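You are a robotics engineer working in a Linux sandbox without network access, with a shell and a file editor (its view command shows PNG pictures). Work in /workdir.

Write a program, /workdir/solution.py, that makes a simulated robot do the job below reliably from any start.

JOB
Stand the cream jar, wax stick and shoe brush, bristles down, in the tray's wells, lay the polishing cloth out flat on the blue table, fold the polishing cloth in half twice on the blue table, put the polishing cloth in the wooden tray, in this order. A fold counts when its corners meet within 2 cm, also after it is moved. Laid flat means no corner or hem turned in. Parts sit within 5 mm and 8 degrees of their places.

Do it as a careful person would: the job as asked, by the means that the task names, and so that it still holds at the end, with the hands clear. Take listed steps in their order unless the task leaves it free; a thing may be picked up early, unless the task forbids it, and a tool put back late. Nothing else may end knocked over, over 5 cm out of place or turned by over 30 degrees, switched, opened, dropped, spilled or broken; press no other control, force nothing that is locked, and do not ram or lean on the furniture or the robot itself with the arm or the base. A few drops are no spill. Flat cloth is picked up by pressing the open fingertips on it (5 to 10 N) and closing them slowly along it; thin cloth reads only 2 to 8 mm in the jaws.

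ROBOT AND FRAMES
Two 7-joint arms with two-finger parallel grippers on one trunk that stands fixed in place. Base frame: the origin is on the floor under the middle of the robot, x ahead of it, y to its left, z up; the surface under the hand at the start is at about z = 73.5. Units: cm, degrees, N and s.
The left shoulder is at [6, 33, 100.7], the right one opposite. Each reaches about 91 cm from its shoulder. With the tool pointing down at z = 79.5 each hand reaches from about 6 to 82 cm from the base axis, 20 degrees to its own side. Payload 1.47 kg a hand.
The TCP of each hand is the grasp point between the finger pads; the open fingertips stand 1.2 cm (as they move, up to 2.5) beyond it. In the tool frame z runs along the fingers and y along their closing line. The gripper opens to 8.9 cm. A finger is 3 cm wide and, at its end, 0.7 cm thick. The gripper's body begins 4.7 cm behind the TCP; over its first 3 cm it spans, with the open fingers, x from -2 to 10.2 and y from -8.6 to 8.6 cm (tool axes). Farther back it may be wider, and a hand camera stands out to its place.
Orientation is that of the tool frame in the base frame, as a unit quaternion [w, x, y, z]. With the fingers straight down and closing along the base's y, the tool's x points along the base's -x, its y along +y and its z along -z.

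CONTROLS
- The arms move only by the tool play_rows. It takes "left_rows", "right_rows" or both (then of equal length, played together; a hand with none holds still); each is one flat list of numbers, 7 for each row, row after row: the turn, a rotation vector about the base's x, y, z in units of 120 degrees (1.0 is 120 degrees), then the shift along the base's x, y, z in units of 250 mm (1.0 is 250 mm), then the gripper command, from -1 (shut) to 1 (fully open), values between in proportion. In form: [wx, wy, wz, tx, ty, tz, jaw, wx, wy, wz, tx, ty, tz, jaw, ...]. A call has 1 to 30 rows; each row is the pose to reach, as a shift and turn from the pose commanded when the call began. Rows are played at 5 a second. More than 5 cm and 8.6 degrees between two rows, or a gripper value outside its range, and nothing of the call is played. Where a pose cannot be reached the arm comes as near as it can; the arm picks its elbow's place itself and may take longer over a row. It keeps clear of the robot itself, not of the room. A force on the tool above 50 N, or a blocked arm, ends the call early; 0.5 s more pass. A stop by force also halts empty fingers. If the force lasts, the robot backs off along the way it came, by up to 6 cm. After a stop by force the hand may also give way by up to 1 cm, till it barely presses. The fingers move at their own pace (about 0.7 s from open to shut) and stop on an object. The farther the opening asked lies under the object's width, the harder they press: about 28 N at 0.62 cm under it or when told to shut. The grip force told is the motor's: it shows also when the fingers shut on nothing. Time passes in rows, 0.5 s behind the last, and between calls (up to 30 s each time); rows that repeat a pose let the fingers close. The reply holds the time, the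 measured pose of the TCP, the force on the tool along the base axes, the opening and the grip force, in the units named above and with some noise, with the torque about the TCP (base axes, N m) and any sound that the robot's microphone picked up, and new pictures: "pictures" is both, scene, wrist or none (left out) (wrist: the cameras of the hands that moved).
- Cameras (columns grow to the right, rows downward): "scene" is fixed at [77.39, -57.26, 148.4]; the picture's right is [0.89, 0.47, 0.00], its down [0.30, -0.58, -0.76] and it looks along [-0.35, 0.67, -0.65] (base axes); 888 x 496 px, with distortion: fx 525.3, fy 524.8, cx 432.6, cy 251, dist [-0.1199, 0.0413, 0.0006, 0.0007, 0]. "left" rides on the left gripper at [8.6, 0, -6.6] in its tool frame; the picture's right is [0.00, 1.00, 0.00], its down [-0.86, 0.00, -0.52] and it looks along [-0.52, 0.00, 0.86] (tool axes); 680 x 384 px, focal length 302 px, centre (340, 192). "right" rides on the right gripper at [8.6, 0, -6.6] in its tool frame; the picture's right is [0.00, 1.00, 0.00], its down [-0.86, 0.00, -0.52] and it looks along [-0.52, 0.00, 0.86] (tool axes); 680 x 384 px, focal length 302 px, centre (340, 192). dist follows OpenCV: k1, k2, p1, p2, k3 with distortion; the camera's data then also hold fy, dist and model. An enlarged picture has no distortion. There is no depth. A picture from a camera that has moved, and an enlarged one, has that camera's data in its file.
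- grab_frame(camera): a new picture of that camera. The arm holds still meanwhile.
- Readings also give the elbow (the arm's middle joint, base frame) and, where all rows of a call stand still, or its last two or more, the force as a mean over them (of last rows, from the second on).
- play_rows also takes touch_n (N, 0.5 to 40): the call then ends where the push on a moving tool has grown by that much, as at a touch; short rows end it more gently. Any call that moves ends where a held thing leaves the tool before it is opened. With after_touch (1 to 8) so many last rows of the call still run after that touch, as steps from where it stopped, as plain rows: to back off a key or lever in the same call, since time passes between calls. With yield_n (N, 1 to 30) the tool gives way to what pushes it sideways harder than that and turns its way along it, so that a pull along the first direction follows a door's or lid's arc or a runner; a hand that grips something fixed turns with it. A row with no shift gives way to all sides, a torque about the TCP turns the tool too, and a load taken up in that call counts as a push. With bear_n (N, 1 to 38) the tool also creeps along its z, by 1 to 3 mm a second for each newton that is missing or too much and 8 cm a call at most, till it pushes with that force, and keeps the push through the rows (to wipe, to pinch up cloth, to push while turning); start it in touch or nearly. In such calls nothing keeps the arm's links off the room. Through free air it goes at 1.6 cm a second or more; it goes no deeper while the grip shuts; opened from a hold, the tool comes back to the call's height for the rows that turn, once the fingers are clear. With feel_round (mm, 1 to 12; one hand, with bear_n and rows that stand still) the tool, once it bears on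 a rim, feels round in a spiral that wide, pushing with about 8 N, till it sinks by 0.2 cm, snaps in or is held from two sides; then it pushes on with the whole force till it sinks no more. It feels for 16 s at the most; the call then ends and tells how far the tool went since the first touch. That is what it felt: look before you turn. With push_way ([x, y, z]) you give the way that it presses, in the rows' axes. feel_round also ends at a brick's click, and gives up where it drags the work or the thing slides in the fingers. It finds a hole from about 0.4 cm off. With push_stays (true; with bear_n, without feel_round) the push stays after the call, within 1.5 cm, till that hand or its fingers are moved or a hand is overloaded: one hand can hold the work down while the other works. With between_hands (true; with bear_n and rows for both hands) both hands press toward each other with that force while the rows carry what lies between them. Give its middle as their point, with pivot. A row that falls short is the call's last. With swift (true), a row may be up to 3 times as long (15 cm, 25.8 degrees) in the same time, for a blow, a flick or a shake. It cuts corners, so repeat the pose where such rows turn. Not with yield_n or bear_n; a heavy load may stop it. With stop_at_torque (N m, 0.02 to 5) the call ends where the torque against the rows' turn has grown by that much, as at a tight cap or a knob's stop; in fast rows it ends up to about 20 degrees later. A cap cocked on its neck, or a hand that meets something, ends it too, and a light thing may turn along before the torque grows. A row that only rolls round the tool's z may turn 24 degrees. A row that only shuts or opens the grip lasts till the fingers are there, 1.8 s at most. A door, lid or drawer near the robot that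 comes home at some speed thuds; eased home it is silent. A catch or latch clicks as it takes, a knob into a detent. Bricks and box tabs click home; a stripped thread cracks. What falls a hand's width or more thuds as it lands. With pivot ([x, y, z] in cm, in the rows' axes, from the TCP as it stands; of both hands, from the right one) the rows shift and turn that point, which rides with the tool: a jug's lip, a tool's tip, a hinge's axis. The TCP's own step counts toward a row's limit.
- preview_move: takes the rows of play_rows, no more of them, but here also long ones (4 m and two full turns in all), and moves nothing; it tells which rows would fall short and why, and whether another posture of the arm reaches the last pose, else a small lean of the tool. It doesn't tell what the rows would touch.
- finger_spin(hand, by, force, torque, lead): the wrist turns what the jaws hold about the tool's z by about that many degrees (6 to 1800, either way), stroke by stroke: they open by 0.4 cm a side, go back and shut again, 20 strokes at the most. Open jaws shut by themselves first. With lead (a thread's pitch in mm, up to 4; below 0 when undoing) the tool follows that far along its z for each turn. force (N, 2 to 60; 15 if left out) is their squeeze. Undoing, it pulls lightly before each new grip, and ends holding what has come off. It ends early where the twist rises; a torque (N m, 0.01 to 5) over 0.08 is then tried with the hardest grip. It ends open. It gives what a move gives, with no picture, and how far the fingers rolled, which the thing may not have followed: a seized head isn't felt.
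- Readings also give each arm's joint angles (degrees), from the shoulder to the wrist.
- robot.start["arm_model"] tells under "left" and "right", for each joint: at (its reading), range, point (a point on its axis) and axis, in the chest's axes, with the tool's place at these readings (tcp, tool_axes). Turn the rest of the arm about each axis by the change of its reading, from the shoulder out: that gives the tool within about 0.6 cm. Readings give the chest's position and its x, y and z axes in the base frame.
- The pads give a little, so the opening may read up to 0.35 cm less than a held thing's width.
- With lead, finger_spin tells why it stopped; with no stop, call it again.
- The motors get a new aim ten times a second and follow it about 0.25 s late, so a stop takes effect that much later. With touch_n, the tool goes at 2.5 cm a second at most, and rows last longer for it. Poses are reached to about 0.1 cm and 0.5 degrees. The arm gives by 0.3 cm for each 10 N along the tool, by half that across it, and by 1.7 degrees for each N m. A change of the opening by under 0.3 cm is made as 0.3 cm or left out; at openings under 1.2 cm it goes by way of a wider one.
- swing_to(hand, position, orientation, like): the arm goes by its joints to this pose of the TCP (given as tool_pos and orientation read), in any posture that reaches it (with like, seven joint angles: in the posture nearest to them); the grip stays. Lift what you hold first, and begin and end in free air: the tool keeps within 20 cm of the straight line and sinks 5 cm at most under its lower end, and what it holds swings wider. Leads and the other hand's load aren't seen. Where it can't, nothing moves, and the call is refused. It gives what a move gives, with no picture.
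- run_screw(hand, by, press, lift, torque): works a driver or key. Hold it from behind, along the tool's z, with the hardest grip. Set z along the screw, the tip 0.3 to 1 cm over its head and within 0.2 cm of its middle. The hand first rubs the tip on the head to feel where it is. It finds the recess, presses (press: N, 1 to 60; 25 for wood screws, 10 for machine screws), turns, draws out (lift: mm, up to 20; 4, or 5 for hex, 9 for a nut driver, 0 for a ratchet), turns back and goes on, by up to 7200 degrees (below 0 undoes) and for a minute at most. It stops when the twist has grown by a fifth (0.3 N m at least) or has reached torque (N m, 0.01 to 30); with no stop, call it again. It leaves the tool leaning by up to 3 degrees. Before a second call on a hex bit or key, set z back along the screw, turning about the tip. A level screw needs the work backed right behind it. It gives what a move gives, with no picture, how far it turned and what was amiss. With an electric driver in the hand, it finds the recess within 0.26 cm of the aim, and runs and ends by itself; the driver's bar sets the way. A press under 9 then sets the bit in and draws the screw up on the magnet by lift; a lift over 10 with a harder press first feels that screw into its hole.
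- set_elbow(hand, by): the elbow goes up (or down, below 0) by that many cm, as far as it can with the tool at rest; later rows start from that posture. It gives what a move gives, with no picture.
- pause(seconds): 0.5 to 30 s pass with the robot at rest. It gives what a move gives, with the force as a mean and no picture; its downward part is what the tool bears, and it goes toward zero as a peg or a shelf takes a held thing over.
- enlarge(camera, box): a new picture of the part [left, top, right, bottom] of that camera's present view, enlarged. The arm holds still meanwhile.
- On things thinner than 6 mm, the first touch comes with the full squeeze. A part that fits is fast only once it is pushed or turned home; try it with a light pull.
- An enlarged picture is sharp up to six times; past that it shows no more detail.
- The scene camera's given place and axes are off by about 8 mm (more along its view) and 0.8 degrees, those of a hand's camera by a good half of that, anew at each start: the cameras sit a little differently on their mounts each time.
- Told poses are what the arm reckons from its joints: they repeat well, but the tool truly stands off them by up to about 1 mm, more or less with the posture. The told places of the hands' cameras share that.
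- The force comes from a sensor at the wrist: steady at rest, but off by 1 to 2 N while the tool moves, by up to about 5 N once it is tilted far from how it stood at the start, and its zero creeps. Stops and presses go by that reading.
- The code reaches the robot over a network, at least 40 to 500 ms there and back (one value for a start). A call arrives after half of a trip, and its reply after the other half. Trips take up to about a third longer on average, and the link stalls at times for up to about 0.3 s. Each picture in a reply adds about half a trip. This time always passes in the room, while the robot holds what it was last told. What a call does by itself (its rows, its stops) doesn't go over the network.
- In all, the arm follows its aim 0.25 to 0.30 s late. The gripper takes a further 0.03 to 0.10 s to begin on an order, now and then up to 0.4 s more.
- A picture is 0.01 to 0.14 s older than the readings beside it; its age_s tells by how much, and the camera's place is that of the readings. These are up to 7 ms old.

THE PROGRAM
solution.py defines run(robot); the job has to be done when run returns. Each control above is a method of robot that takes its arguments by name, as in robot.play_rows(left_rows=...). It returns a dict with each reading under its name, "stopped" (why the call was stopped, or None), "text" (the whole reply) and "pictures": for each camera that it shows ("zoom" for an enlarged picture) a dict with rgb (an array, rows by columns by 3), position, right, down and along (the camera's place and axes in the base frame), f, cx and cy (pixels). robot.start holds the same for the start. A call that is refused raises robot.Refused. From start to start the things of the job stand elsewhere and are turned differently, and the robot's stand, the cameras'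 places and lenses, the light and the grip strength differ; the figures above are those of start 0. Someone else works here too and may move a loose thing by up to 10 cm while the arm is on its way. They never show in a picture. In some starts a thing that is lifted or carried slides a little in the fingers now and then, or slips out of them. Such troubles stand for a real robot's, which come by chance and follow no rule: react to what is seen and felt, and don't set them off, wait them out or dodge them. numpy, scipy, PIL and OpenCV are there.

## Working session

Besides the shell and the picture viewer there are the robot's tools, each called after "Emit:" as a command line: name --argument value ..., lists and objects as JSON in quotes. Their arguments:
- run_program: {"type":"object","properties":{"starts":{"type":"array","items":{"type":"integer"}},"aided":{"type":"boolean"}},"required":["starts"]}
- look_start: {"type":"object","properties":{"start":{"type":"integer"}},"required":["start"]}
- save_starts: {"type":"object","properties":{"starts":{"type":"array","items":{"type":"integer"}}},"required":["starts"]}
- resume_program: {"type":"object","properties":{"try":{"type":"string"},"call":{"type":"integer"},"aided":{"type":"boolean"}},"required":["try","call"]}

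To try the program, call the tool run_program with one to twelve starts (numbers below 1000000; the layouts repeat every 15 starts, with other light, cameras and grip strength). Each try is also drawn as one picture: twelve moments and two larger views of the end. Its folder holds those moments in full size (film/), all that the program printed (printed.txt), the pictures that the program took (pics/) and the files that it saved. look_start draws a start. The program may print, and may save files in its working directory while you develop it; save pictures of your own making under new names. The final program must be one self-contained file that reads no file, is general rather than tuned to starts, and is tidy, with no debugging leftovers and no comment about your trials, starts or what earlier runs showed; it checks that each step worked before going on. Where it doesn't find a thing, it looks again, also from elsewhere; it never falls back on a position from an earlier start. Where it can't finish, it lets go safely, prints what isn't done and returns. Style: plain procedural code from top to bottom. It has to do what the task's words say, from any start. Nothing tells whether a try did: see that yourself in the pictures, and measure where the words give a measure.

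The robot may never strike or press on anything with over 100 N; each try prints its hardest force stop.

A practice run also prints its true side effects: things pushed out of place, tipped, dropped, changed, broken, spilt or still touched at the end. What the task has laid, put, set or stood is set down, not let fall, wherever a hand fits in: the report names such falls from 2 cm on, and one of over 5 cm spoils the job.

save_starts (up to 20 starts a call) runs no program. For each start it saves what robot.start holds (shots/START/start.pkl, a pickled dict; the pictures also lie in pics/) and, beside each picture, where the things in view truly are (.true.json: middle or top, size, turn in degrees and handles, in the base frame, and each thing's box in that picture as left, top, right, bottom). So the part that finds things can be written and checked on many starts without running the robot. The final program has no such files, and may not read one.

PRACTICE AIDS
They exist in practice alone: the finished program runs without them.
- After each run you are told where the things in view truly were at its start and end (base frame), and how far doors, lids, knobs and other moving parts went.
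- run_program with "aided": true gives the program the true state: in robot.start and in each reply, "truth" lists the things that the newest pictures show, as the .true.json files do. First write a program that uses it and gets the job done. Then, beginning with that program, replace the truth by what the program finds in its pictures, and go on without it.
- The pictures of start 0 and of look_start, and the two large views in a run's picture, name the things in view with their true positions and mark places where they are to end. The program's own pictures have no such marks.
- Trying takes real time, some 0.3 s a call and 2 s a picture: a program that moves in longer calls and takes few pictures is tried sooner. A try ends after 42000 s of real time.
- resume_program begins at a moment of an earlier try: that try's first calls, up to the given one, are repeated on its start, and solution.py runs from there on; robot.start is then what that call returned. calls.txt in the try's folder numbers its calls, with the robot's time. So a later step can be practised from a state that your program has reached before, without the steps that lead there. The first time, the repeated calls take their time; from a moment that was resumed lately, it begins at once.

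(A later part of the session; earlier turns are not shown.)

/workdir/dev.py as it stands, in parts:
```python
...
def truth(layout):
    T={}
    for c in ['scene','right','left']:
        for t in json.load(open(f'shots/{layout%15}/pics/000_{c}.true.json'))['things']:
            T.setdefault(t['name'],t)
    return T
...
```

```bash
cd /workdir; cat dev.py t_it.py t_cal.py mont.py xlib.py exp.py; ls runs/005_start1 runs/005_start1/pics; cat runs/005_start1/calls.txt | head -30
```

```text
import json,cv2,numpy as np,glob,pickle
np.set_printoptions(precision=2,suppress=True,linewidth=200)
def load(f):
    d=json.load(open(f[:-4]+'.json'))
    for k in ('position','right','down','along'): d[k]=np.array(d[k])
    d['rgb']=cv2.imread(f)[:,:,::-1].copy();d['file']=f;return d
def truth(layout):
    T={}
    for c in ['scene','right','left']:
        for t in json.load(open(f'shots/{layout%15}/pics/000_{c}.true.json'))['things']:
            T.setdefault(t['name'],t)
    return T
def ray(p,u):
    u=np.array([[u]],float)
    if 'dist' in p: x,y=cv2.undistortPoints(u,np.array([[p['f'],0,p['cx']],[0,p['fy'],p['cy']],[0,0,1]]),np.array(p['dist'],float))[0,0]
    else: x,y=(u[0,0]-[p['cx'],p['cy']])/p['f']
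    d=p['right']*x+p['down']*y+p['along'];return d/np.linalg.norm(d)
def tri(obs):
    A=0;b=0
    for p,u in obs:
        d=ray(p,u);M=np.eye(3)-np.outer(d,d);A=A+M;b=b+M@p['position']
    return np.linalg.solve(A,b)
def onz(p,u,z):
    d=ray(p,u);return p['position']+d*(z-p['position'][2])/d[2]
from t_cal import *
ims=[]
for s in (1,3,6,8):
    P=setup(s);T=dev.truth(s)
    sv=[P['003_left'],P['003_right']]
    S['cast']={p['hand']:measure_cast(p) for p in sv}
    S['table']=measure_table(sv)
    S['tray'],q=fit_tray([P[k] for k in P if k[:3]!='000'],search_tray(sv),True,(12,8,5,3,2,2))
    for p in P.values(): p['clear']=~finger_mask(p);p.pop('blue',0)
    for n in THINGS:
        t=time.time();f=search_thing(n,sv);print(s,n,f[0][:2]-T[n]['centre'][:2],round((angle_of(f[1][:,0])-T[n]['yaw']+90)%180-90),round(time.time()-t,1))
        out=[]
        for k,p in P.items():
            u=project(p,middle_of(n,f))
            if k[:3]=='000' or not(30<u[0]<650 and 20<u[1]<360) or not p['clear'][int(u[1]),int(u[0])]: continue
            g,q=fit_standing(n,[p],f);out.append((length(p['told_place']-f[0]),k,g,q))
        out.sort(key=lambda x:x[0]);print('     ',*[f'{k[:3]} {g[0][:2]-T[n]["centre"][:2]} {q:.2f};' for d,k,g,q in out])
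        for d,k,g,q in out[:2]:
            p=P[k];u=project(p,middle_of(n,g));sc=300/(11*p['f']/d)
            im=cv2.warpAffine(p['rgb'][:,:,::-1],np.array([[sc,0,150-sc*u[0]],[0,sc,150-sc*u[1]]]),(300,300),flags=cv2.INTER_CUBIC)
            for v in project(p,silhouette(p,placed(THINGS[n]['hull'],g))[0]): cv2.circle(im,tuple(np.round((v-u)*sc+150).astype(int)),1,(0,255,0),-1)
            ims.append(im)
mont(ims,6,'tmp/a.png')
import sol_lib as L, dev, time, numpy as np, cv2
from sol_lib import *
from mont import mont
L.note=lambda *a:print('  ',*a)
def setup(s,run='005'):
    S.update(z=73.5,mount={h:np.zeros(6) for h in HANDS},cast={h:np.zeros(2) for h in HANDS})
    P={f[-13:-4].strip('/'):prepare(dev.load(f),'left' if 'left' in f else 'right',8.89) for f in sorted(dev.glob.glob(f'runs/{run}_start{s}/pics/*_[lr]*.png'))}
    return P
if __name__=='__main__':
  ims=[]
  for s in (1,3,6,8):
    P=setup(s);t=time.time()
    sv=[P['003_left'],P['003_right']]
    tray=search_tray(sv);print(measure_table(sv),time.time()-t)
    for use in (['003_left','005_left','007_left','003_right','014_right','019_right'],[k for k in P if k[:3]!='000']):
        S['mount']={h:np.zeros(6) for h in HANDS}
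        t2,q=fit_tray([P[k] for k in use],tray,True,(12,8,5,3,2,2))
        print(s,t2,round(q,2),S['mount'],time.time()-t)
        print('     ',*[(np.round((r:=fit_tray([P[k]],t2))[0]-t2,2).tolist(),round(r[1],2).item()) for k in ['003_left','004_left','005_left','007_left','008_left','010_left','013_right','014_right','016_right','019_right']])
    S['tray']=t2
    for k in ['008_left','003_left']:
        p=P[k];p['clear']=~finger_mask(p);im=p['rgb'][:,:,::-1].copy();colours(p)
        for u in project(p,on_tray(tray_rims()[0])): cv2.circle(im,tuple(np.round(u).astype(int)),1,(0,255,0),-1)
        cv2.drawContours(im,cv2.findContours(p['clear'].astype('u1'),1,1)[0],-1,(0,0,255))
        ims.append(im)
    c=np.zeros_like(im)
    for k,col in dict(blue=(255,100,0),red=(0,0,255),cloth=(0,255,255),wood=(40,90,150),pale=(255,255,255)).items(): c[p[k]]=col
    ims.append(c)
  mont(ims,3,'tmp/a.png',0.9)
import sys,cv2,numpy as np
def mont(files,cols,out,scale=1.0,labels=None):
    ims=[cv2.imread(f) if isinstance(f,str) else f for f in files]
    ims=[cv2.resize(i,None,fx=scale,fy=scale,interpolation=cv2.INTER_AREA) for i in ims]
    h=max(i.shape[0] for i in ims); w=max(i.shape[1] for i in ims)
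    rows=(len(ims)+cols-1)//cols
    M=np.zeros((rows*h,cols*w,3),np.uint8)
    for k,i in enumerate(ims):
        r,c=divmod(k,cols); M[r*h:r*h+i.shape[0],c*w:c*w+i.shape[1]]=i
        l=labels[k] if labels else (files[k][-28:] if isinstance(files[k],str) else str(k))
        cv2.putText(M,l,(c*w+3,r*h+14),0,0.45,(0,0,0),3);cv2.putText(M,l,(c*w+3,r*h+14),0,0.45,(0,255,0),1)
    cv2.imwrite(out,M)
if __name__=='__main__':
    mont(sys.argv[4:],int(sys.argv[2]),sys.argv[1],float(sys.argv[3]))
import numpy as np, time, cv2, pickle
from scipy.spatial.transform import Rotation as Rot
np.set_printoptions(precision=2,suppress=True,linewidth=200)
SH={'left':np.array([6,33,100.7]),'right':np.array([6,-33,100.7])}
G={}
def init(robot):
    G['r']=robot;G['s']=robot.start;G['t0']=time.time()
    G['jaw']={h:(1 if robot.start[h+'_grip_width']>8.5 else (-1 if robot.start[h+'_grip_force']>3 else robot.start[h+'_grip_width']/4.445-1)) for h in SH}
def pos(h): return np.array(G['s'][h+'_tool_pos'],float)
def ori(h):
    q=G['s'][h+'_orientation'];return Rot.from_quat([*q[1:],q[0]])
def mk(psi,tilt=0,az=None):
    if az is None: az=psi
    a=np.radians(az)
    return Rot.from_rotvec(np.radians(tilt)*np.array([np.sin(a),-np.cos(a),0]))*Rot.from_euler('z',psi,degrees=True)*Rot.from_quat([1,0,0,0])
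def radial(h,p): return np.degrees(np.arctan2(p[1]-SH[h][1],p[0]-SH[h][0]))
def decomp(h):
    R=ori(h);z=R.apply([0,0,1]);ax=np.cross([0,0,-1],z);n=np.linalg.norm(ax)
    tv=ax/max(n,1e-9)*np.arctan2(n,-z[2])
    x=(Rot.from_rotvec(tv).inv()*R).apply([1,0,0]);psi=np.degrees(np.arctan2(x[1],x[0]))
    j=G['s'][h+'_joint angles'][6]*(1 if h=='left' else -1)
    est=radial(h,pos(h))+j
    psi+=360*round((est-psi)/360)
    return psi,tv
def jawcmd(w): return float(np.clip(w/4.445-1,-1,1))
LOG=open('log.txt','w')
def log(*a): print(*a,file=LOG,flush=True)
def show(tag=''):
    s=G['s']
    log(tag,'t',s['t'],'rt %.0f'%(time.time()-G['t0']),'stop',s['stopped'],*[f"| {h} {pos(h)} F{s[h+'_ft_force']} w{s[h+'_grip_width']} g{s[h+'_grip_force']}" for h in SH])
    for l in s['text'].split('\n'):
        if not l.startswith(('t:','left_','right_','chest')) and 'joints allow' not in l: log('    ',l)
    for t in s.get('truth',[]):
        if t['name']=='polishing cloth': log('    cloth',t['own_corners'],t['lies_open'],t['top_z']);break
def play(rows,pics='none',**kw):
    n=len(next(iter(rows.values())))
    G['s']=G['r'].play_rows(**{h+'_rows':[float(x) for r in v for x in r] for h,v in rows.items()},pictures=pics,**kw)
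    for h,v in rows.items(): G['jaw'][h]=v[-1][6]
    return G['s']
def move(tg,step=3.5,pics='none',hold=1,tag='',**kw):
    """tg: hand -> list of (p,psi,tilt,az,jawwidth) waypoints"""
    tg={h:(v if isinstance(v,list) else [v]) for h,v in tg.items()}
    cur={h:(pos(h),*decomp(h)) for h in tg};path={h:[] for h in tg};jaw=dict(G['jaw'])
    for k in range(len(next(iter(tg.values())))):
        n=1;nx={}
        for h in tg:
            w=list(tg[h][k])+[None]*5
            p0,s0,t0=cur[h]
            p=p0 if w[0] is None else np.array(w[0],float);s=s0 if w[1] is None else w[1]
            az=np.radians(s if w[3] is None else w[3])
            t=t0 if w[2] is None else np.radians(w[2])*np.array([np.sin(az),-np.cos(az),0])
            j=jaw[h] if w[4] is None else jawcmd(w[4])
            nx[h]=(p,s,t,j)
            n=max(n,int(np.ceil(np.linalg.norm(p-p0)/step)),int(np.ceil(np.hypot(s-s0,np.degrees(np.linalg.norm(t-t0)))/7.5)))
        for h in tg:
            p0,s0,t0=cur[h];p,s,t,j=nx[h]
            for i in range(1,n+1):
                u=i/n
                path[h].append((p0+(p-p0)*u,Rot.from_rotvec(t0+(t-t0)*u)*mk(s0+(s-s0)*u),j))
            cur[h]=(p,s,t);jaw[h]=j
    for h in tg: path[h]+=[path[h][-1]]*hold
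    N=len(path[h]);base={h:(pos(h),ori(h)) for h in tg}
    for a in range(0,N,30):
        rows={h:[[*((R*base[h][1].inv()).as_rotvec(degrees=True)/120),*((p-base[h][0])/25),j] for p,R,j in path[h][a:a+30]] for h in tg}
        s=play(rows,pics if a+30>=N else 'none',**kw)
        base={h:path[h][min(a+29,N-1)][:2] for h in tg}
        if s['stopped']: break
    show(tag)
    return s
def go(h,p=None,psi=None,tilt=None,az=None,w=None,**kw): return move({h:(p,psi,tilt,az,w)},**kw)
def grip(hs,w,n=1,pics='none',tag='grip',**kw):
    hs=[hs] if isinstance(hs,str) else hs
    rows={h:[[0]*6+[G['jaw'][h]+(jawcmd(w)-G['jaw'][h])*(i+1)/n] for i in range(n)] for h in hs}
    for h in hs: rows[h]+=[rows[h][-1]]*2
    play(rows,pics,**kw);show(tag)
def snap(c):
    s=G['r'].grab_frame(camera=c);G['last']=s;return s['pictures'][c]
def zoom(c,box): return G['r'].enlarge(camera=c,box=[int(b) for b in box])['pictures']['zoom']
def truth(name):
    for t in G.get('last',G['s']).get('truth',[]):
        if t['name']==name: return t
def proj(pic,P):
    d=np.asarray(P,float)-pic['position'];z=d@pic['along']
    return np.stack([d@pic['right']/z*pic['f']+pic['cx'],d@pic['down']/z*pic['f']+pic['cy']],-1)
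def zoomat(c,pic,P,r):
    u=proj(pic,P);k=pic['f']*r/((np.array(P)-pic['position'])@pic['along']);H,W=pic['rgb'].shape[:2]
    return zoom(c,[max(0,u[0]-k*W/H),max(0,u[1]-k),min(W,u[0]+k*W/H),min(H,u[1]+k)])
def run(robot):
    init(robot)
    ty=truth('wooden tray')['top'][1]
    move({'right':([48,-22,107],0,0),'left':([45,28,107],0,0)})
    move({'right':([58,-20,106],0,31),'left':([58,20,106],0,31)},pics='both',hold=2)
    move({'right':([45,-30,106],0,0),'left':([50,ty,92],0,0)},pics='wrist',hold=2)
    go('left',[54,ty-2,92],-90,10,-90,pics='wrist',hold=2)
    go('left',[60,ty,95],-180,10,0,pics='wrist',hold=2)
    go('left',[58,ty-1,84],-90,25,-90,pics='wrist',hold=2)
    go('left',[70,ty+3,90],0,20,0,pics='wrist',hold=2)
    go('left',[45,42,107],0,0,0)
    go('right',[50,ty-14,94],30,20,45,pics='wrist',hold=2)
    go('right',[54,ty-10,94],90,31,90,pics='wrist',hold=2)
    go('right',[54,ty-18,94],180,10,45,pics='wrist',hold=2)
    go('right',[54,ty-20,94],-90,10,45,pics='wrist',hold=2)
    go('right',[72,-10,90],0,20,0,pics='wrist',hold=2)
runs/005_start1:
calls.txt
film
film.png
log.txt
pics
printed.txt
solution.py

runs/005_start1/pics:
000_left.json
000_left.png
000_right.json
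000_right.png
000_scene.json
000_scene.png
003_left.json
003_left.png
003_right.json
003_right.png
003_scene.json
003_scene.png
004_left.json
004_left.png
004_right.json
004_right.png
005_left.json
005_left.png
007_left.json
007_left.png
008_left.json
008_left.png
010_left.json
010_left.png
013_right.json
013_right.png
014_right.json
014_right.png
016_right.json
016_right.png
019_right.json
019_right.png
020_right.json
020_right.png
1 5.8 s play_rows
2 7.8 s play_rows
3 9.9 s play_rows
4 13.6 s play_rows
5 17.2 s play_rows
6 20.8 s play_rows
7 24.5 s play_rows
8 27.3 s play_rows
9 30.9 s play_rows
10 33.7 s play_rows
11 37.3 s play_rows
12 44.0 s play_rows
13 46.4 s play_rows
14 50.0 s play_rows
```

View /workdir/start0/pics/000_scene.png

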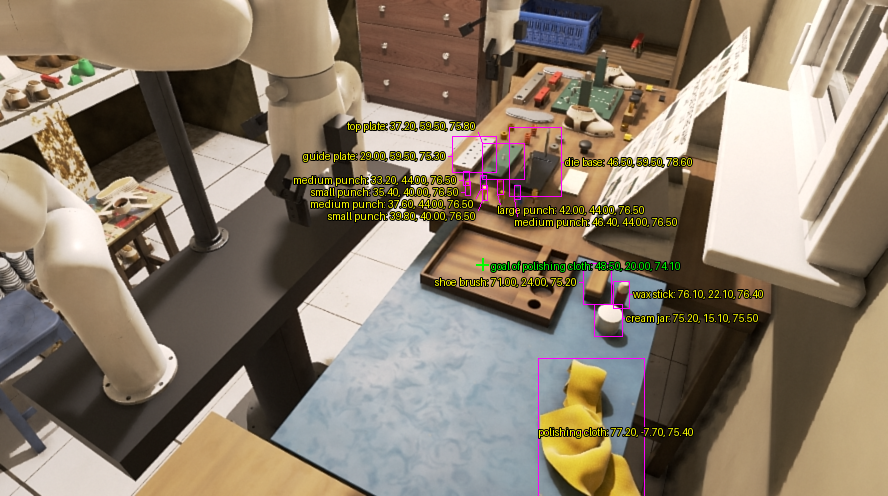

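```bash
cd /workdir; python3 -c "
import dev,json
for l in range(15):
    T=dev.truth(l)
    print(l,'tray',T['wooden tray']['top'][:2],*[(n.split()[1],T[n]['centre'][:2],round(T[n]['yaw'])) for n in ('cream jar','wax stick','shoe brush') if n in T], 'cloth',T['polishing cloth']['centre'],T['polishing cloth']['top_z'])
print(json.dumps(dev.truth(0)['polishing cloth']));print(json.dumps(dev.truth(0)['shoe brush']));print(json.dumps(dev.truth(0)['wooden tray']))
"; python3 mont.py tmp/a.png 2 0.9 runs/005_start1/pics/003_left.png runs/005_start3/pics/003_right.png runs/005_start6/pics/020_right.png runs/005_start8/pics/008_left.png
```

```text
0 tray [48.5, 20.0] ('jar', [75.2, 15.1], -47) ('stick', [76.1, 22.1], -179) ('brush', [71.0, 24.0], -90) cloth [77.2, -7.7, 75.4] 78.9
1 tray [48.5, 25.0] ('jar', [76.0, 16.3], 49) ('stick', [66.1, -6.2], -87) ('brush', [75.9, 37.6], 32) cloth [73.0, -2.6, 75.9] 81.9
2 tray [48.5, 20.0] ('jar', [70.6, 29.3], 35) ('stick', [69.6, 22.3], -26) ('brush', [65.9, 1.7], 147) cloth [81.1, -12.8, 75.2] 80.2
3 tray [48.5, 10.0] ('jar', [71.9, -20.2], 167) ('stick', [52.4, -11.0], 103) ('brush', [75.7, -3.3], -40) cloth [67.2, -18.1, 75.4] 79.2
4 tray [48.5, 25.0] ('jar', [66.7, 6.1], 164) ('stick', [69.4, 30.2], -64) ('brush', [74.9, 19.0], 50) cloth [76.6, -6.1, 75.2] 80.5
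5 tray [48.5, 20.0] ('jar', [67.4, 2.7], -8) ('stick', [73.4, 12.5], -149) ('brush', [73.2, 22.4], 158) cloth [78.1, -8.3, 75.5] 78.7
6 tray [48.5, 20.0] ('jar', [77.8, 26.6], 10) ('stick', [66.6, -8.1], -152) ('brush', [70.6, 18.2], 96) cloth [70.0, -10.6, 75.5] 79.5
7 tray [48.5, 20.0] ('jar', [70.8, 6.2], 71) ('stick', [68.9, 25.0], 7) ('brush', [73.6, 15.7], 111) cloth [68.4, -8.8, 75.2] 79.2
8 tray [48.5, 20.0] ('jar', [76.7, 25.4], 70) ('stick', [67.9, -3.2], -76) ('brush', [74.1, 33.0], 0) cloth [75.5, -14.8, 75.8] 80.1
9 tray [48.5, 20.0] ('jar', [70.7, 5.9], 95) ('stick', [68.9, -0.1], 51) ('brush', [78.4, 19.6], 92) cloth [68.3, -14.4, 75.5] 78.9
10 tray [48.5, 20.0] ('jar', [64.9, 3.6], -62) ('stick', [73.0, 14.8], 79) ('brush', [73.2, 26.9], -159) cloth [80.4, -8.2, 75.6] 81.1
11 tray [48.5, 20.0] ('jar', [57.3, 3.3], -127) ('stick', [68.9, 26.7], -94) ('brush', [69.7, 4.5], 22) cloth [71.6, -14.1, 75.2] 79.7
12 tray [48.5, 20.0] ('jar', [72.2, 18.8], -43) ('stick', [74.6, 28.5], -138) ('brush', [76.9, -9.8], -32) cloth [67.2, -11.2, 75.8] 82.0
13 tray [48.5, 20.0] ('jar', [77.2, 21.7], 130) ('stick', [68.0, 3.1], -13) ('brush', [72.0, 30.5], 135) cloth [71.0, -16.1, 75.5] 80.9
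14 tray [48.5, 25.0] ('jar', [74.3, 32.4], 174) ('stick', [66.2, -4.9], 50) ('brush', [73.4, 25.8], -177) cloth [75.0, 0.0, 75.8] 81.3
{"name": "polishing cloth", "centre": [77.2, -7.7, 75.4], "corners": [[76.0, 2.1, 76.3], [71.5, 2.2, 73.6], [79.7, -19.5, 77.1], [88.1, -13.0, 70.6]], "top_z": 78.9, "own_corners": [[71.5, 2.2, 73.6], [76.1, -6.4, 73.6], [88.1, -13.0, 70.6], [70.2, -8.4, 73.8]], "lies_open": 0.25, "box": [538, 358, 644, 509]}
{"name": "shoe brush", "centre": [71.0, 24.0, 75.2], "size": [8.5, 3.4, 3.5], "yaw": -90.0, "tilt": 0, "foot_top_z": [73.5, 77.0], "box": [583, 263, 611, 304]}
{"name": "wooden tray", "top": [48.5, 20.0, 74.1], "size": [18.8, 18.8], "yaw": -90.0}
```

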